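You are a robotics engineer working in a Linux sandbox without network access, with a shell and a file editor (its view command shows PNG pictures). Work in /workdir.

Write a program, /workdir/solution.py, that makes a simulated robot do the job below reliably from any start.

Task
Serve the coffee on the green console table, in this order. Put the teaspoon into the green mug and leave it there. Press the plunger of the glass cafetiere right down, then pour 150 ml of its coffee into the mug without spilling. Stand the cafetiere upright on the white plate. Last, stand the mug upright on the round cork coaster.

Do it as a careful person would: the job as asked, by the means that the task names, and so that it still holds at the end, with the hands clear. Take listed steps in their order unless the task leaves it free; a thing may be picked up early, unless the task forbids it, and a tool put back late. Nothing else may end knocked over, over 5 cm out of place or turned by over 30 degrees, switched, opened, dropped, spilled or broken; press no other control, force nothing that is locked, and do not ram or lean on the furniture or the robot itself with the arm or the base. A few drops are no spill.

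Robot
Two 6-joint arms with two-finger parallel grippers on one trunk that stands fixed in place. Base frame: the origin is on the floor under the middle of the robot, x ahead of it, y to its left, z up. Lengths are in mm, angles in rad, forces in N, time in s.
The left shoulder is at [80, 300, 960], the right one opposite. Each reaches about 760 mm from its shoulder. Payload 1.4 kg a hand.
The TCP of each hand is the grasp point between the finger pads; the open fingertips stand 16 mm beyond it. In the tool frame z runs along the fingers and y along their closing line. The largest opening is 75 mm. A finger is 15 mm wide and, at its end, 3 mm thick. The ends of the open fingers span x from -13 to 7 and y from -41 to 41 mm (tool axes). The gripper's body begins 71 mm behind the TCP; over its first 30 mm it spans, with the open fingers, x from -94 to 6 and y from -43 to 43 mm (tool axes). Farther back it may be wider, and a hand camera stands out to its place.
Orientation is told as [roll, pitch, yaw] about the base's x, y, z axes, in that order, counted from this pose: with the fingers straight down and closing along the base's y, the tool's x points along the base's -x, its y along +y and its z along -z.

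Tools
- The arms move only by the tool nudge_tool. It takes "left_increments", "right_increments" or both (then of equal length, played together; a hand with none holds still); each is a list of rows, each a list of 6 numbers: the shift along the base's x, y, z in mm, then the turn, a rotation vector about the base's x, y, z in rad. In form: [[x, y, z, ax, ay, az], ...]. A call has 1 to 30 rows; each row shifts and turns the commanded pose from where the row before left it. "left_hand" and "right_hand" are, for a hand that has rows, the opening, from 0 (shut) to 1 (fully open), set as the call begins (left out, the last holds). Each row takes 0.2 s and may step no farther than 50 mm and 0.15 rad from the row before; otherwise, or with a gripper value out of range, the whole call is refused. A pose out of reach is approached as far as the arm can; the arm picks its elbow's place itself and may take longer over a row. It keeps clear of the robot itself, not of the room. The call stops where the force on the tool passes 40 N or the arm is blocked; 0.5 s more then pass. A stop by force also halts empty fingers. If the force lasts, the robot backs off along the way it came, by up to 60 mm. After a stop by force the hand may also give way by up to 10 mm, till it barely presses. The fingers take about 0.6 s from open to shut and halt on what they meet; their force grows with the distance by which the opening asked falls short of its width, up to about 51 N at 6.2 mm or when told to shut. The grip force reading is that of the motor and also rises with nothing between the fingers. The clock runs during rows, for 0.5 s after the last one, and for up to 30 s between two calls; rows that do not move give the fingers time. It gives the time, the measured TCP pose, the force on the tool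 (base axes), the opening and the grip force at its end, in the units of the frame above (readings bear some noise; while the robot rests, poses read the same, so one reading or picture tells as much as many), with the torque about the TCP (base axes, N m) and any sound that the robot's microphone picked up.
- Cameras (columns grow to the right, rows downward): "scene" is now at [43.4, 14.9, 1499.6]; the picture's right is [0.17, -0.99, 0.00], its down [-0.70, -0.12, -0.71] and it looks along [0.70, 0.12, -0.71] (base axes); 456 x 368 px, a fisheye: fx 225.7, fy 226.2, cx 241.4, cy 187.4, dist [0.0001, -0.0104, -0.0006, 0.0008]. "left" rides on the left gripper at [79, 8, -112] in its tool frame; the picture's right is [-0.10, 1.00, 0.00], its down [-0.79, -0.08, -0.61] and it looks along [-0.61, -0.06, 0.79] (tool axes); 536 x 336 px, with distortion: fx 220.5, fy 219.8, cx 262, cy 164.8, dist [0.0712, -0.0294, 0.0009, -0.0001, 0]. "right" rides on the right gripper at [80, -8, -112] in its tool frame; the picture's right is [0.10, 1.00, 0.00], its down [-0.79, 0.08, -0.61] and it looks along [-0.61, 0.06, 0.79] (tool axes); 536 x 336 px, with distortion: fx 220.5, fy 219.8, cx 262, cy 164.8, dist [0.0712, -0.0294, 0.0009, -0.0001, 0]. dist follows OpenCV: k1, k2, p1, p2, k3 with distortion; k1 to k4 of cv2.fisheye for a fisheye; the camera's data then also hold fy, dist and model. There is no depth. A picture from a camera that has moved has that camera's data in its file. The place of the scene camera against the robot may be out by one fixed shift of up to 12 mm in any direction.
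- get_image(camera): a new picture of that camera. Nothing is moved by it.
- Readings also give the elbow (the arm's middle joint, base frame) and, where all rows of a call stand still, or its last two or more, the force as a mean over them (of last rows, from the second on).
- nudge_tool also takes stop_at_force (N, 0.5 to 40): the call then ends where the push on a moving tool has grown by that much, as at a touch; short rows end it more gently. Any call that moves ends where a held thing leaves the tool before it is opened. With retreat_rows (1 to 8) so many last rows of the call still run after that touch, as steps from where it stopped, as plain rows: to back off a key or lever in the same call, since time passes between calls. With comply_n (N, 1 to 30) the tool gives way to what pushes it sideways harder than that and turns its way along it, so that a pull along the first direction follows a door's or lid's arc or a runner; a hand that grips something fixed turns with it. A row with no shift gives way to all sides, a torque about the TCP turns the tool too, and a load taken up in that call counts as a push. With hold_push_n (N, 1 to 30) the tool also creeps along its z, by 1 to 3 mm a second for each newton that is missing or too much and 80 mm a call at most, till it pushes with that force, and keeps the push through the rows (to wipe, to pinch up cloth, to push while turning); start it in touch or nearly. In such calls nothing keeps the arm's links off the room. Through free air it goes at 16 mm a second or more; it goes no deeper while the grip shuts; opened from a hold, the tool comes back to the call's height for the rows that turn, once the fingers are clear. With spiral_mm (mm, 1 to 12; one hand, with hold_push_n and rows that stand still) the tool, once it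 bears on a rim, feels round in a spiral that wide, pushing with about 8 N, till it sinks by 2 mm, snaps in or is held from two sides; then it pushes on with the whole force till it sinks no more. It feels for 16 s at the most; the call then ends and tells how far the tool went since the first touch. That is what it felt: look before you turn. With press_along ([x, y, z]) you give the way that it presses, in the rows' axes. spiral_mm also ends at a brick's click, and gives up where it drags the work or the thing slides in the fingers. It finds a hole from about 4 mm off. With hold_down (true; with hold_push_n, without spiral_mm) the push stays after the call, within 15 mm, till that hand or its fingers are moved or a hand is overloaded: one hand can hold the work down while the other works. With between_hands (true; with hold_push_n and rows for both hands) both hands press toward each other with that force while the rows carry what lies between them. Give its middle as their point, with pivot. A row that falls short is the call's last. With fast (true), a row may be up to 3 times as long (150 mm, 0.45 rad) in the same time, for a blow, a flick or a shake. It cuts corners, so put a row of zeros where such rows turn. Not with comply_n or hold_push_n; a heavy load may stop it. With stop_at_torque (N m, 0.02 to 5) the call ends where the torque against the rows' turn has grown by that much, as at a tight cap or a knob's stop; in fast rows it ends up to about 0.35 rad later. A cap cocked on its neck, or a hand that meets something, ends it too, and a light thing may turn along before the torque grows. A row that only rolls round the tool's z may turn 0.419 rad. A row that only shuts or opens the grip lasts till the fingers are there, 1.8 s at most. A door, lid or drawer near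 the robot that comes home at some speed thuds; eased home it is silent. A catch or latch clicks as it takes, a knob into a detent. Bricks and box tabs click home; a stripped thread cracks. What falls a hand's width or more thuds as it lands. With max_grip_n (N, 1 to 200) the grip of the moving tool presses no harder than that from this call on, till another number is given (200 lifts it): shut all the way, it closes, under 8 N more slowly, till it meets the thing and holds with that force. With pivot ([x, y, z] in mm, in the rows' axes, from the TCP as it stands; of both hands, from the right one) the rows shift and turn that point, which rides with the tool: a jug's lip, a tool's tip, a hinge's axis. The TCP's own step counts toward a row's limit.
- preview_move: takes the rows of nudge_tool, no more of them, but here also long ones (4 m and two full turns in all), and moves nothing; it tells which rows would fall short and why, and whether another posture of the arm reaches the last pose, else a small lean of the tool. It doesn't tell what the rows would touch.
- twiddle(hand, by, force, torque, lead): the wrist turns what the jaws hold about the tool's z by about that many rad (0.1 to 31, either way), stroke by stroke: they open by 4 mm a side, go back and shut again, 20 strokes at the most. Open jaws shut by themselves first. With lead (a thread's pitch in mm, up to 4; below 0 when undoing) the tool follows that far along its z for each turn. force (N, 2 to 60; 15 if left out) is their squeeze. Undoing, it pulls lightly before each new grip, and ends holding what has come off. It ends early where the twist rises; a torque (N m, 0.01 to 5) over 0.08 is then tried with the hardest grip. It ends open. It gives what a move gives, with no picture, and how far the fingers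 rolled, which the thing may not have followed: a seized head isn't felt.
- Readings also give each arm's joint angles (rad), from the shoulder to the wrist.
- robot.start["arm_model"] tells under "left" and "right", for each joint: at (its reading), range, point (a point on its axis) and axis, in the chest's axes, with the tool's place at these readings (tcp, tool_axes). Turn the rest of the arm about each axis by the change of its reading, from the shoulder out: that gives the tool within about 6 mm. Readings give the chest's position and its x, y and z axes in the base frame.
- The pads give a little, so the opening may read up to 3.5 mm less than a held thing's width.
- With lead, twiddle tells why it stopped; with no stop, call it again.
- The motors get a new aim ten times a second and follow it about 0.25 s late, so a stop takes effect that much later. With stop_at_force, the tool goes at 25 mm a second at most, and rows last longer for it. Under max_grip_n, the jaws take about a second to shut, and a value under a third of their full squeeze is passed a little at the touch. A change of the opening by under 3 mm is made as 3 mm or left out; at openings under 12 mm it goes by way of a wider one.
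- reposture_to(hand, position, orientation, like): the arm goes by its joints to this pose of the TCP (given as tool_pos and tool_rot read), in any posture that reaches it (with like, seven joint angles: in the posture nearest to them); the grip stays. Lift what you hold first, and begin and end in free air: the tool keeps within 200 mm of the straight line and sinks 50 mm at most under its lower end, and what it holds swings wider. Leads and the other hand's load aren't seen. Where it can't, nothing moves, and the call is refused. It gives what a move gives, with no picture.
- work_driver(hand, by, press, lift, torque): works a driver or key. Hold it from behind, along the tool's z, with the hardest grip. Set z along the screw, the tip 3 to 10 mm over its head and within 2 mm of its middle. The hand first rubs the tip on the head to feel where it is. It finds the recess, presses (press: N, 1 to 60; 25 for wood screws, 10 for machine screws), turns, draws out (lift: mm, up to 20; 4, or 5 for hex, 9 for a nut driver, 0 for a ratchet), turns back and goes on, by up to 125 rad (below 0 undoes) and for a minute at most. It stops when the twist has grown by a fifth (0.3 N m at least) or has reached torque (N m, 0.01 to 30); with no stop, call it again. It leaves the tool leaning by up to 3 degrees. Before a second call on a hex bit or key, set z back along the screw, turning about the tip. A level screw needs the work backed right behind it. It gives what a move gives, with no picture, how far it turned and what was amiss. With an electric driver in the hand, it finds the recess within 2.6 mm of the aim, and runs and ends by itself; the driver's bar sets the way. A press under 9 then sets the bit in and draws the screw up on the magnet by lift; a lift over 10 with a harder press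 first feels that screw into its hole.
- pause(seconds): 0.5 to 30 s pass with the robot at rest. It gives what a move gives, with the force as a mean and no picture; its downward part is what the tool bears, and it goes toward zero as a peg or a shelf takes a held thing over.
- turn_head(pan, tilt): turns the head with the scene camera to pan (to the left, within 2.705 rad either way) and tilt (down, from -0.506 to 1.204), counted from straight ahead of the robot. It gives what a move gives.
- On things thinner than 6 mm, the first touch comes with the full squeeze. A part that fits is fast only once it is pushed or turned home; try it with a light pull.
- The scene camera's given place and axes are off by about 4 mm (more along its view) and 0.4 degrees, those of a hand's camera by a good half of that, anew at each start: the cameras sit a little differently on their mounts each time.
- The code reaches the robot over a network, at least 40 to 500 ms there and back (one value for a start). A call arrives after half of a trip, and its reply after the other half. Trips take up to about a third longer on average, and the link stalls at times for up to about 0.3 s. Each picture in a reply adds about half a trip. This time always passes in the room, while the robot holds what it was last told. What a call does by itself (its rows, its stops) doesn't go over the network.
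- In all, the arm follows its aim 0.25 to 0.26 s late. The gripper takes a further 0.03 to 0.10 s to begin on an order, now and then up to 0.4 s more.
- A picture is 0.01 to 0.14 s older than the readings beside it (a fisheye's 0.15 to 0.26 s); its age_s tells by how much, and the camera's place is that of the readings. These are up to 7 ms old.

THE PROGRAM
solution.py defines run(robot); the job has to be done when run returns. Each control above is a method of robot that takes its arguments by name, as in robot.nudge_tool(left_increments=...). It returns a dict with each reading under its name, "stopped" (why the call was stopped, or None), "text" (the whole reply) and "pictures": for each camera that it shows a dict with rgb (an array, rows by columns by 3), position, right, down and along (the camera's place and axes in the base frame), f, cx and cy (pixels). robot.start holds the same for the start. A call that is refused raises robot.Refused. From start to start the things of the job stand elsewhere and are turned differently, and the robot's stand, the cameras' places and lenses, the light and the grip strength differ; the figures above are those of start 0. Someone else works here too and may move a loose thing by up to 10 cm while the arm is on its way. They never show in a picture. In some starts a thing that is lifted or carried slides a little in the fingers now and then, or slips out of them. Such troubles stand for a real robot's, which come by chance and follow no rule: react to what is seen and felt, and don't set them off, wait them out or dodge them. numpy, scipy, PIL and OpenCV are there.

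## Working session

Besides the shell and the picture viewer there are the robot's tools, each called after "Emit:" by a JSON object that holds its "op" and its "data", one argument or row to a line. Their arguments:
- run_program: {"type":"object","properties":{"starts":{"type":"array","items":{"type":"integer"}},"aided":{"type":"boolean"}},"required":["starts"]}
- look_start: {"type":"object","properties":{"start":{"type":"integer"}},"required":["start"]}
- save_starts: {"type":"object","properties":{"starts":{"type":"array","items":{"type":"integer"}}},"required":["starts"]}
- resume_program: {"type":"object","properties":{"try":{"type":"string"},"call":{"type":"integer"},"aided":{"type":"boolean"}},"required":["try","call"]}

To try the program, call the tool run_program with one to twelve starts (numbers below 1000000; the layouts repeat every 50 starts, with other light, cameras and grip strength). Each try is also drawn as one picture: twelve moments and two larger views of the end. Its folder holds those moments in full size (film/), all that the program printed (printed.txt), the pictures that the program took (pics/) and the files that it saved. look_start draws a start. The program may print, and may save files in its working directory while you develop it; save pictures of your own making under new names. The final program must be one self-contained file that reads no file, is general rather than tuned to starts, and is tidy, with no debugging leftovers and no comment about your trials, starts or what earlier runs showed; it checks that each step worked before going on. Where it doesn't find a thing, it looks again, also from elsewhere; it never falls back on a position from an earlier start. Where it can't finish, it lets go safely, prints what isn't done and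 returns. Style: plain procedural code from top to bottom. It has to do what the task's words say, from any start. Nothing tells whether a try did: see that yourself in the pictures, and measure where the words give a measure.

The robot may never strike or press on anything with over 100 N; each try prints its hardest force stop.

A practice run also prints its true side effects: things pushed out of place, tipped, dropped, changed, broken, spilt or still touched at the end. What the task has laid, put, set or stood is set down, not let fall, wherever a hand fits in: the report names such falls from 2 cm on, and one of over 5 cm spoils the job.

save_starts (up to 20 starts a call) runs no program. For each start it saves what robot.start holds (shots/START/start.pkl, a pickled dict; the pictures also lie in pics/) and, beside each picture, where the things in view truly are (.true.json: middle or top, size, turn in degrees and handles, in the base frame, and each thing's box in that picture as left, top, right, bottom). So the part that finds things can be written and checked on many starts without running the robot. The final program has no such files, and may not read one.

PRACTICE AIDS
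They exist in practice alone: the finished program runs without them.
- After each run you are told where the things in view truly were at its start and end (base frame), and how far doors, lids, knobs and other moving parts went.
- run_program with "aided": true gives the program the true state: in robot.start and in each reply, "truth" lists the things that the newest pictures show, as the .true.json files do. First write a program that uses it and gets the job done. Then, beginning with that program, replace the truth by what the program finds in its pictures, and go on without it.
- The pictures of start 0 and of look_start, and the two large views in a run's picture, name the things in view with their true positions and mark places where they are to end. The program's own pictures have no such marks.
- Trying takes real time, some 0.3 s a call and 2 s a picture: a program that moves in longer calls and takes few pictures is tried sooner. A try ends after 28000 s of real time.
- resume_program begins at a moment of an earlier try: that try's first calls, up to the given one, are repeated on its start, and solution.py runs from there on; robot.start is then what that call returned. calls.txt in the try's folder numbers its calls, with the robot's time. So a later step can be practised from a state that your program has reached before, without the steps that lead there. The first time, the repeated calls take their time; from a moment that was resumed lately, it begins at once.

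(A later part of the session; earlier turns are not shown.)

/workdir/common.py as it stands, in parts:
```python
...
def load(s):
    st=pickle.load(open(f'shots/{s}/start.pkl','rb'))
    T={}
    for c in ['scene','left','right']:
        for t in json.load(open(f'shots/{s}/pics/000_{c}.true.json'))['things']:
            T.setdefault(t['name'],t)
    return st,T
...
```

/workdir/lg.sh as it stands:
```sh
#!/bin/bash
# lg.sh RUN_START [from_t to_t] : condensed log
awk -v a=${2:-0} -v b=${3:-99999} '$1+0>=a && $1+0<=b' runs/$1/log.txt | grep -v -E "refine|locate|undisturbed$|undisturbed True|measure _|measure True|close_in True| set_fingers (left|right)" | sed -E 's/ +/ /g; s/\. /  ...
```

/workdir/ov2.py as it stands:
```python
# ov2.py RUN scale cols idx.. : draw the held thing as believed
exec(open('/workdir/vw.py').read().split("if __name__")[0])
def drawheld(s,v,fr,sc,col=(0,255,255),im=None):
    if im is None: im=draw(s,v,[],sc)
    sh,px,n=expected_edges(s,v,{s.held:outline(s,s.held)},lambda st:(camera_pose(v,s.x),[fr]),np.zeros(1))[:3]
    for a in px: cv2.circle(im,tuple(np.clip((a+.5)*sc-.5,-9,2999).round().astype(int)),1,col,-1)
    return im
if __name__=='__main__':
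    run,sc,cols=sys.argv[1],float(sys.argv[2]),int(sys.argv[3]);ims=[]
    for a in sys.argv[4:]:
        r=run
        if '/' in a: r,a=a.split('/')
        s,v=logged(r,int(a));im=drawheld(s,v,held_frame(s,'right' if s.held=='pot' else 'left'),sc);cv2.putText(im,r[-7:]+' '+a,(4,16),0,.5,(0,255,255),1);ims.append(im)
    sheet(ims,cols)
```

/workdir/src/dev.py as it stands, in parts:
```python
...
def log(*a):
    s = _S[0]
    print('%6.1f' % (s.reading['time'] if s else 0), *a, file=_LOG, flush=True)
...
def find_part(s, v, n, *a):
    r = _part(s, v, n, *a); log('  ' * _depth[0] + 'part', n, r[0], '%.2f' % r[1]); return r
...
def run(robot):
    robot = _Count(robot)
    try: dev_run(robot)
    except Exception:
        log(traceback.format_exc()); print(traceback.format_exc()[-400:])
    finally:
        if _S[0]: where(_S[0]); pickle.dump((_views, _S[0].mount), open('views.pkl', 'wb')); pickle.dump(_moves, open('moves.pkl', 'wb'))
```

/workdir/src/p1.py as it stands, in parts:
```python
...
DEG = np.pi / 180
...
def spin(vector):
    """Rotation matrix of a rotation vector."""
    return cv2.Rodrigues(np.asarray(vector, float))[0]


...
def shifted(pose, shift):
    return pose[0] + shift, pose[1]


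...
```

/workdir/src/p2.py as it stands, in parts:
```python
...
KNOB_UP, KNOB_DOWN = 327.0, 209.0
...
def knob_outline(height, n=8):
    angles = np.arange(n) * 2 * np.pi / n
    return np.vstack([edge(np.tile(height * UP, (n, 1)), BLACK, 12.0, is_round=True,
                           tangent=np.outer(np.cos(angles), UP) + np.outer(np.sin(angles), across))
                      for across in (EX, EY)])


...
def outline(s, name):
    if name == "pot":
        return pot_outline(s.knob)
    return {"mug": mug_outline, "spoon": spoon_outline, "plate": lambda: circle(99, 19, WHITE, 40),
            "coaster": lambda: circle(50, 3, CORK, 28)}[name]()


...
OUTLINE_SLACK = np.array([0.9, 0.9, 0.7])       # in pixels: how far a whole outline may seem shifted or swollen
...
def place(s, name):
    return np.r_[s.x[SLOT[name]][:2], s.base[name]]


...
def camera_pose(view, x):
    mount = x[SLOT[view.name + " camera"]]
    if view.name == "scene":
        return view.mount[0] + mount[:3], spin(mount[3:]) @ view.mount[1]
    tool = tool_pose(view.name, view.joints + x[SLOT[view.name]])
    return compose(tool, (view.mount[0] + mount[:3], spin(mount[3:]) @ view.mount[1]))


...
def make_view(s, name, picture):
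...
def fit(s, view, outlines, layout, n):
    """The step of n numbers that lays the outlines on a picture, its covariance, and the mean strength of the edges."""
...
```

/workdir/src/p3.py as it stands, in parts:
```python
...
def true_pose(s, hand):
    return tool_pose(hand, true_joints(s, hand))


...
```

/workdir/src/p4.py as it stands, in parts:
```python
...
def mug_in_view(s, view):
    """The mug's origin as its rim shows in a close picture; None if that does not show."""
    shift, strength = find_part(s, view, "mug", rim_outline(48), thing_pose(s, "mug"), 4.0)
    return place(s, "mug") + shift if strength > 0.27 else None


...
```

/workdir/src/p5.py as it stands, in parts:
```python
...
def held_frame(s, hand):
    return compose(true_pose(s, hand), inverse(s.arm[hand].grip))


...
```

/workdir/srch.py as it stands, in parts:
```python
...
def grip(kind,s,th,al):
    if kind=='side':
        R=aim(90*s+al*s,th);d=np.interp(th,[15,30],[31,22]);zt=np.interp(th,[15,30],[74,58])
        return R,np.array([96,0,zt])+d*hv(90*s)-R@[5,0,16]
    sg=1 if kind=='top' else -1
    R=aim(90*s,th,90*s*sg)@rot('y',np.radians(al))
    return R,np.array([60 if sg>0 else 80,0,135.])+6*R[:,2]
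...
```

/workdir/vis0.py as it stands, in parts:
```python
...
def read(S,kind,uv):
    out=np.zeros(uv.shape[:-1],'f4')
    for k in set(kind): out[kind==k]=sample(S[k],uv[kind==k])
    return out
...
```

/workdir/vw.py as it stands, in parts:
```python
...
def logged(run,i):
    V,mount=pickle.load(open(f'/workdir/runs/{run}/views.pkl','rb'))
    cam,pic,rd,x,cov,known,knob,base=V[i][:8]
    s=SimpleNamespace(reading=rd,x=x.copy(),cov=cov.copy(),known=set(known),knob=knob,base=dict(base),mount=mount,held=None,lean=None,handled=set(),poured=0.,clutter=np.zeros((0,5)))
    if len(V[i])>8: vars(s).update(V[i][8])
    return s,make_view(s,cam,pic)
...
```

```bash
cd /workdir; cat > t19.py <<'EOF'
exec(open('/workdir/ov2.py').read().split("if __name__=='__main__':\n    run,sc,cols=sys.argv[1],float(sys.argv[2]),int(sys.argv[3]);ims=[]\n    for a in sys.argv[4:]:\n        r=run\n        if '/' in a: r,a=a.split('/')\n        s,v=logged(r,int(a));")[0])
import glob,re
for f in sorted(glob.glob('runs/03*/log.txt')):
    L=open(f).read().split('\n');run=f.split('/')[1]
    kn=[float(l.split()[-1]) for l in L if 'part knob' in l]
    for i,l in enumerate(L):
        if 'set_down right' in l:
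            n=int(L[i+1].split()[2]);s,view=logged(run,n);arm=s.arm['right'];tcp=true_pose(s,'right')[0];arm.grip=arm.planned[0],arm.grip[1]
            camera,(origin,axes)=camera_pose(view,s.x),held_frame(s,'right')
            def layout(step):
                turn = spin(axes@(np.array([10,6,6]) * DEG * step[3:]))
                return camera, [(tcp + axes@(np.array([2,5,6]) * step[:3]) + turn @ (origin - tcp), turn @ axes)]
            st,cov,w=fit(s,view,{'pot':outline(s,'pot')},layout,6)
            print(run[4:],n,'shift',(st[:3]*[2,5,6]).round(1),'rot',(st[3:]*[10,6,6]).round(1),'sd',(np.sqrt(np.diag(cov))*[2,5,6,10,6,6]).round(1),'w %.2f'%w,'knob',np.percentile(kn,[0,10,50]).round(2))
EOF
python t19.py
```

```text
start100 63 shift [1.9 4.7 0. ] rot [-1.6 -0.4  0.3] sd [1.  1.4 0.8 0.9 0.5 2.3] w 0.24 knob [0.45 0.49 0.53]
start102 86 shift [ 1.9  3.2 -1.2] rot [-1.3 -0.8 -0.2] sd [0.8 1.  0.7 1.  0.5 2.1] w 0.25 knob [0.43 0.45 0.49]
start108 75 shift [ 0.3  0.4 -4.1] rot [-6.2 -0.7 -0.1] sd [1.1 1.9 1.  0.9 0.5 2.9] w 0.16 knob [0.5  0.52 0.6 ]
start114 79 shift [2.  3.2 0.3] rot [-2.4 -0.5  1.6] sd [1.1 1.7 0.9 1.3 0.6 3.3] w 0.20 knob [0.64 0.69 0.72]
start119 80 shift [ 1.9  5.6 -1.7] rot [-2.4 -0.9 -0.2] sd [0.9 1.2 0.8 1.  0.6 1.6] w 0.24 knob [0.56 0.56 0.64]
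start123 61 shift [2.1 8.8 0.4] rot [ 1.1 -1.3  3.2] sd [0.8 1.1 0.8 1.  0.4 1.6] w 0.24 knob [0.49 0.51 0.57]
start144 82 shift [ 1.   5.7 -5.3] rot [-4.8 -0.7  2.5] sd [0.7 0.9 0.7 0.7 0.4 1.5] w 0.25 knob [0.52 0.55 0.68]
start105 74 shift [ 1.2 -1.9 -3.2] rot [-4.6 -0.9  1.7] sd [0.9 1.4 0.8 0.8 0.5 3.1] w 0.19 knob [0.45 0.48 0.61]
start110 73 shift [-1.  -0.3 -4.2] rot [ 1.7 -3.3 -2.4] sd [1.3 4.7 2.4 8.8 2.3 5.2] w 0.09 knob [0.23 0.31 0.44]
start110 122 shift [ 0.5  1.8 -4.2] rot [-6.4  0.  -2.2] sd [1.1 2.9 1.  1.4 0.8 2.6] w 0.12 knob [0.23 0.31 0.44]
start110 171 shift [ -0.4  -0.2 -14.7] rot [ 3.8 -3.9 -1.6] sd [1.  2.8 2.  3.9 2.2 3. ] w 0.12 knob [0.23 0.31 0.44]
start110 182 shift [ 0.3  0.2 -2.3] rot [ 4.1 -2.9  1.6] sd [1.3 4.4 5.  6.5 4.4 4.8] w 0.05 knob [0.23 0.31 0.44]
start113 67 shift [ 0.6  1.8 -3. ] rot [-0.2 -0.9 -1.3] sd [0.9 1.4 0.9 0.9 0.5 1.9] w 0.20 knob [0.43 0.62 0.66]
start124 86 shift [2.1 8.3 2.1] rot [ 0.9 -1.   3.7] sd [0.9 1.3 0.8 1.1 0.6 1.7] w 0.24 knob [0.48 0.5  0.57]
start125 62 shift [1.5 2.2 0.9] rot [-2.4 -0.4 -1.9] sd [1.1 1.8 1.  1.2 0.6 2. ] w 0.18 knob [0.46 0.57 0.62]
start133 69 shift [2.2 3.5 0. ] rot [-3.  -0.6  1.6] sd [0.9 1.4 0.8 0.9 0.5 1.7] w 0.21 knob [0.41 0.45 0.5 ]
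start138 87 shift [  0.5   2.3 -11.6] rot [10.4 -5.9  2.1] sd [1.  2.6 1.6 2.7 1.6 4.5] w 0.14 knob [0.43 0.55 0.62]
start140 77 shift [ 1.2  8.9 -6.4] rot [-2.2 -1.4  0.4] sd [0.9 1.2 1.  1.1 1.1 4.3] w 0.26 knob [0.49 0.5  0.58]
start141 85 shift [ 0.1  3.2 -5.3] rot [-6.7 -1.  -2.3] sd [0.9 1.4 0.9 1.8 0.6 2.3] w 0.16 knob [0.59 0.59 0.63]
```

```bash
cd /workdir; python ov2.py 031_start138 1.3 2 87 031_start141/85 030_start108/75 031_start140/77
```

```text
(no output)
```

View /workdir/v/a.png

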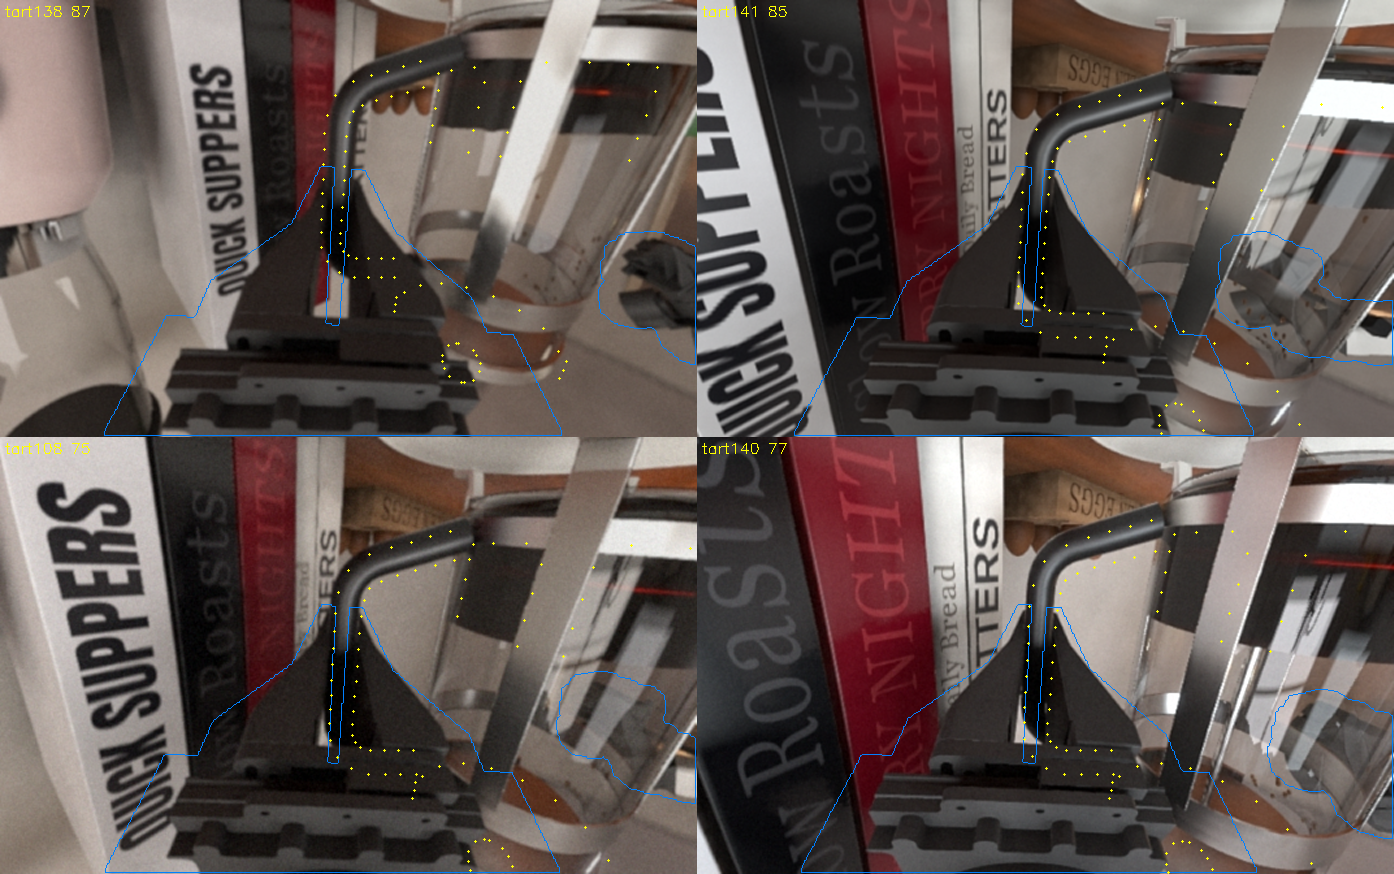

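```bash
cd /workdir; cat > t20.py <<'EOF'
exec(open('/workdir/vw.py').read().split("if __name__")[0])
import glob,re,functools
_load=pickle.load
@functools.lru_cache(2)
def _V(run): return pickle.load(open(f'/workdir/runs/{run}/views.pkl','rb'))
def logged(run,i):
    V,mount=_V(run);cam,pic,rd,x,cov,known,knob,base=V[i][:8]
    s=SimpleNamespace(reading=rd,x=x.copy(),cov=cov.copy(),known=set(known),knob=knob,base=dict(base),mount=mount,poured=0.);vars(s).update(V[i][8]);return s,make_view(s,cam,pic)
def pour_pics(run):
    L=open(f'runs/{run}/log.txt').read().split('\n');o=[]
    for i,l in enumerate(L):
        if 'part knob' in l: o.append(int([k for k in L[i-4:i] if ' pic ' in k][-1].split()[2]))
        if 'set_down right' in l and o: break
    return o
if __name__=='__main__':
  OUTLINE_SLACK[2]=.15
  for f in sorted(glob.glob('runs/03*/log.txt')):
    run=f.split('/')[1];P=pour_pics(run)
    if not P: continue
    s0,_=logged(run,P[0]);g0=s0.arm['right'].grip;o=[]
    for n in (P[0],P[len(P)//3],P[2*len(P)//3],P[-2]):
        s,v=logged(run,n);s.arm['right'].grip=g0;fr=held_frame(s,'right');mug=mug_in_view(s,v)
        d,w=find_part(s,v,'knob',knob_outline(KNOB_DOWN,16),shifted(fr,mug-place(s,'mug')),22.)
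        o.append('%-16s%.2f'%(str((d@fr[1]).round().astype(int)),w))
    print(run[4:],' | '.join(o))
EOF
python t20.py
```

```text
start100 [-2  2 -3]      0.62 | [-2  4 -3]      0.56 | [-2  5 -4]      0.50 | [-2  2 -1]      0.51
start102 [-1 -2 -3]      0.56 | [-1 -1 -5]      0.50 | [-2  1 -6]      0.45 | [-3  1 -5]      0.48
start108 [-5  1 -4]      0.73 | [-5  1 -2]      0.65 | [-4  1 -1]      0.50 | [-5 -2  2]      0.51
start114 [-6 -3  1]      0.66 | [-4  0  0]      0.75 | [-5  3 -1]      0.72 | [-4  2 -1]      0.73
start119 [-4  1 -2]      0.72 | [-4  2 -2]      0.67 | [-3  2 -1]      0.61 | [-2  4 -2]      0.56
start123 [-13  -7   2]   0.63 | [-12  -6   3]   0.60 | [-10  -5   4]   0.53 | [-10  -5   6]   0.55
start144 [-4 10 -8]      0.74 | [-3 11 -7]      0.69 | [-1 10 -6]      0.65 | [-2 12 -7]      0.55
start105 [-6 -8  0]      0.63 | [-4 -6  1]      0.62 | [-6 -6  1]      0.57 | [-7 -4  0]      0.45
start110 [ -1  56 -21]   0.78 | [ 8  6 17]      0.41 | [21 16  8]      0.30 | [30 25  5]      0.25
start113 [-12  -5  -5]   0.65 | [-11  -1  -6]   0.64 | [-12  -1  -4]   0.76 | [-10  -2  -3]   0.54
start124 [ -3 -10   3]   0.69 | [-3 -9  2]      0.66 | [-2 -8  3]      0.57 | [-3 -7  2]      0.51
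start125 [-4 -5  5]      0.61 | [-2 -5  6]      0.62 | [-2 -3  5]      0.59 | [-1 -4  6]      0.55
start133 [-6  8 -5]      0.48 | [-6 12 -6]      0.48 | [-5 10 -3]      0.54 | [-5 10 -3]      0.61
start138 [ -1  41 -20]   0.68 | [  0  40 -18]   0.65 | [  1  41 -18]   0.64 | [15 26 -6]      0.44
start140 [ -1  -2 -10]   0.74 | [  1  -1 -10]   0.62 | [  1  -1 -10]   0.52 | [  0   0 -11]   0.51
start141 [-5  8 -6]      0.69 | [-4 11 -8]      0.63 | [-3 12 -7]      0.60 | [-3 12 -7]      0.62
```

```bash
cd /workdir; ./lg.sh 031_start143 10 160 | grep -v -E "pic |SNAP" | sed -E 's/coaster \[[^]]*\]//; s/plate \[[^]]*\]//' | head -70
```

```text
 10.7  r 14 <[310 -410 1100] h25 p38 r0> err [-1.1 -0.7 -1.6] [0.3 0.5 -0.1] lag 3 F [2.1,-0.7,1.4] gap 0.0 37.2 w0.0 
 12.0 AT  mug [532.3 166.8 82]  pot [528.8 -91.8 -133.2] spoon [644.7 69.7 13.1] knob 327.0 lean None ml 0
 12.0 spoon_into_mug
 12.0 draw_spoon
 12.0 pinch_spoon left <[-116 1 16] h-7 p50 r-9>
 12.0 close_in left spoon <[-116 1 16] h-7 p50 r-9> _ 26.00
 12.0 travel left <[487 35 951] h6 p50 r-9> 26.00
 37.2  l 30 <[487 35 951] h6 p50 r-9> err [2.3 -1.2 5.9] [-0.3 -0.7 -0] lag 6 F [-5.5,5.4,-1.8] gap 25.9 0.0 w0.0 
 39.9  l 4 <[532 44 944] h7 p50 r-9> err [-0.3 -0.1 2.7] [-0.1 0 -0.1] lag 5 F [-7.9,4.7,-2.0] gap 25.9 0.0 w0.0 
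 40.7  l 1 <[532 44 944] h7 p50 r-9> err [0.9 0.2 0.9] [0.1 -0.3 -0.1] lag 9 F [-1.6,0.9,1.5] gap 25.9 0.1 w0.0 
 42.5  l 6 <[532 44 918] h7 p50 r-9> err [0.3 0.4 10.9] [0.3 -0.6 0.2] lag 19 F [-1.5,-1.5,6.9] gap 26.2 0.4 w0.0 
 43.9 -> set_fingers 8.10
 43.9 -> pinch_spoon True
 45.9  l 7 <[473 30 928] h7 p50 r-9> err [4.2 -2.4 1.3] [-0.1 -0.8 0.2] lag 5 F [5.1,-4.0,1.0] gap 8.1 53.7 w0.0 
 45.9 let_go left 26.00 [-0 -0 -50]
 46.7  l 1 <[473 30 928] h7 p50 r-9> err [1.8 -1.8 1.2] [-0.3 -0.7 0] lag 8 F [3.6,-2.2,1.0] gap 8.1 53.9 w0.0 
 48.5 -> set_fingers 25.90
 50.1  l 4 <[441 27 966] h7 p50 r-9> err [-1.8 -0.1 -2.1] [0.5 0.4 -0.2] lag 8 F [-0.1,0.8,-3.0] gap 25.9 0.0 w0.0 
 50.1 -> draw_spoon True
 50.1 -> spoon_into_mug False
 50.1 travel left <[310 410 1100] h-25 p38 r0> gap=0
 57.0  l 30 <[310 410 1100] h-25 p38 r-0> err [-0.3 -0.1 -0.1] [0.3 -0.1 -0.3] lag 0 F [2.9,1.4,3.0] gap 0.0 41.5 w0.0 
 57.0 AT  mug [533.9 165.7 81.8]  pot [529.9 -93.6 -133.4] spoon [589.5 51.8 12.5] knob 327.0 lean None ml 0
 57.0 spoon_into_mug
 57.0 pinch_spoon left <[-80 0 16] h-0 p50 r-0>
 57.0 close_in left spoon <[-80 0 16] h-0 p50 r-0> _ 26.00
 57.0 travel left <[467 25 951] h12 p50 r-0> 26.00
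 74.4  l 31 <[467 25 951] h12 p50 r-0> err [1.8 -0.4 2.6] [-0.2 -0.3 -0.3] lag 4 F [-6.1,7.6,-3.5] gap 25.9 0.1 w0.0 
 74.4 -> undisturbed False
 74.4 -> close_in False
 74.4 -> pinch_spoon False
 74.4 -> spoon_into_mug False
 74.4 travel left <[310 410 1100] h-25 p38 r0> gap=0
 82.3  l 31 <[310 410 1100] h-25 p38 r-0> err [-0.2 1.5 0.8] [0.4 -0.5 -0.1] lag 1 F [2.5,2.8,3.7] gap 0.0 41.6 w0.0 
 82.3 AT  mug [534.1 165.4 81.8]  pot [529.8 -94.1 -133.3] spoon [683.7 33 11.6] knob 327.0 lean None ml 0
 82.3 spoon_into_mug
 82.3 draw_spoon
 82.3 pinch_spoon left <[-116 3 16] h-14 p49 r-18>
 82.3 close_in left spoon <[-116 3 16] h-14 p49 r-18> _ 26.00
 82.3 travel left <[525 5 950] h-2 p49 r-18> 26.00
 92.5  l 33 <[525 5 950] h-2 p49 r-18> err [-0.6 -0.5 2.8] [-0.2 -0.1 -0.3] lag 5 F [-6.4,5.7,-1.8] gap 25.9 0.0 w0.0 
 95.4  l 4 <[570 12 944] h-1 p49 r-18> err [-1 0.6 1.8] [-0.2 -0.4 -0.4] lag 4 F [-9.1,5.6,-2.9] gap 25.9 0.1 w0.0 
 97.2  l 6 <[570 12 918] h-1 p49 r-18> err [0.7 0.3 11.9] [-0.3 -0.8 0] lag 19 F [3.1,-4.3,6.7] gap 26.2 0.3 w0.0 
 98.5 -> set_fingers 0.00
 98.5 let_go left 26.00 [-0 -0 -40]
 99.4  l 1 <[570 12 918] h-1 p49 r-18> err [0.6 1.4 8.7] [0.1 -0.9 0.3] lag 16 F [-5.8,5.1,2.1] gap 0.0 40.6 w0.0 
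 100.8 -> set_fingers 25.90
 102.0  l 3 <[544 12 948] h-1 p49 r-18> err [-1.1 -1.6 -5.3] [0.1 0.5 -0.2] lag 6 F [7.3,-4.2,1.3] gap 25.9 0.1 w0.0 
 102.0 -> pinch_spoon False
 102.0 -> draw_spoon True
 102.0 -> spoon_into_mug False
 102.0 travel left <[310 410 1100] h-25 p38 r0> gap=0
 110.2  l 34 <[310 410 1100] h-25 p38 r-0> err [-2.6 -1.3 -2.2] [-0.1 0.3 -0.2] lag 2 F [3.8,1.9,4.9] gap 0.0 41.7 w0.0 
 110.2 AT  mug [534.2 165.5 81.4]  pot [529.8 -94.4 -133.3] spoon [698 39.7 16.2] knob 327.0 lean None ml 0
 110.2 spoon_into_mug
 110.2 draw_spoon
 110.2 -> draw_spoon False
 110.2 move_mug (5.41,<[-40 5 92] h-97 p48 r0>,[525 192 1.4])
 110.2 lift_mug <[-40 5 92] h-97 p48 r0>
 110.2 close_in left mug <[-40 5 92] h-97 p48 r0> _ 36.00
 110.2 travel left <[492 135 1077] h-16 p48 r0> 36.00
 124.3  l 25 <[492 135 1077] h-16 p48 r0> err [1.2 -3.2 2.5] [-0.1 -0.5 -0.2] lag 3 F [-1.1,1.5,-0.1] gap 35.9 0.0 w0.0 
 127.1  l 4 <[506 132 1023] h-18 p48 r0> err [-0.6 -2.7 0.5] [-0.1 -0.3 -0.3] lag 8 F [3.8,-1.5,3.6] gap 35.9 0.1 w0.0 
 128.2  l 3 <[522 127 1004] h-18 p48 r0> err [-0.6 -1.6 2.5] [0 0.1 0] lag 5 F [-5.8,2.2,-2.6] gap 35.9 0.0 w0.0 
 129.6 -> set_fingers 6.20
 131.2  l 5 <[522 127 1024] h-13 p48 r6> err [-0.1 -0.9 1.1] [-0 -0.1 -0.3] lag 21 F [1.3,0.6,-2.8] gap 5.9 53.9 w3.4 
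 131.2 -> lift_mug True
 134.8  l 15 <[514 153 1024] h-11 p48 r6> err [-0.2 -1.2 -3.9] [0.1 0.5 -0.5] lag 28 F [5.3,-3.0,-0.8] gap 5.9 53.9 w3.4 
 135.6  l 1 <[514 153 1024] h-11 p48 r6> err [0.5 0.2 -2.9] [-0.1 0.2 0.3] lag 30 F [5.7,-2.6,-0.8] gap 5.9 53.4 w3.8 
 135.6 set_down left [525 192 1.4]
```

```bash
cd /workdir; ls; wc src/*.py
```

```text
__pycache__
build.sh
common.py
cs.py
dv.py
e1.py
e2.py
ed.py
elib.py
err1.py
err2.py
fr.py
kin0.py
kp.py
lg.sh
lib0.py
mont.py
ov.py
ov2.py
pics
rp.py
runs
shots
sim.py
sim1.py
sol_023.py
solution.py
src
src_024
src_029
srch.py
start0
t.py
t10.py
t11.py
t12.py
t13.py
t14.py
t15.py
t16.py
t17.py
t18.py
t19.py
t2.py
t20.py
t3.py
t4.py
t5.py
t6.py
t7.py
t8.py
t9.py
tab.py
uw.py
v
vis0.py
vw.py
   21    49  1398 src/collect.py
   88   680  5059 src/dev.py
  180  1011  6924 src/p1.py
  376  2619 19600 src/p2.py
  205  1345  9907 src/p3.py
  451  3040 21566 src/p4.py
  357  2305 17228 src/p5.py
  182  1070  7875 src/p6.py
   48   250  2211 src/p9.py
    3     6    44 src/x0.py
   15    64   486 src/x1.py
   31   173  1450 src/x2.py
 1957 12612 93748 total
```

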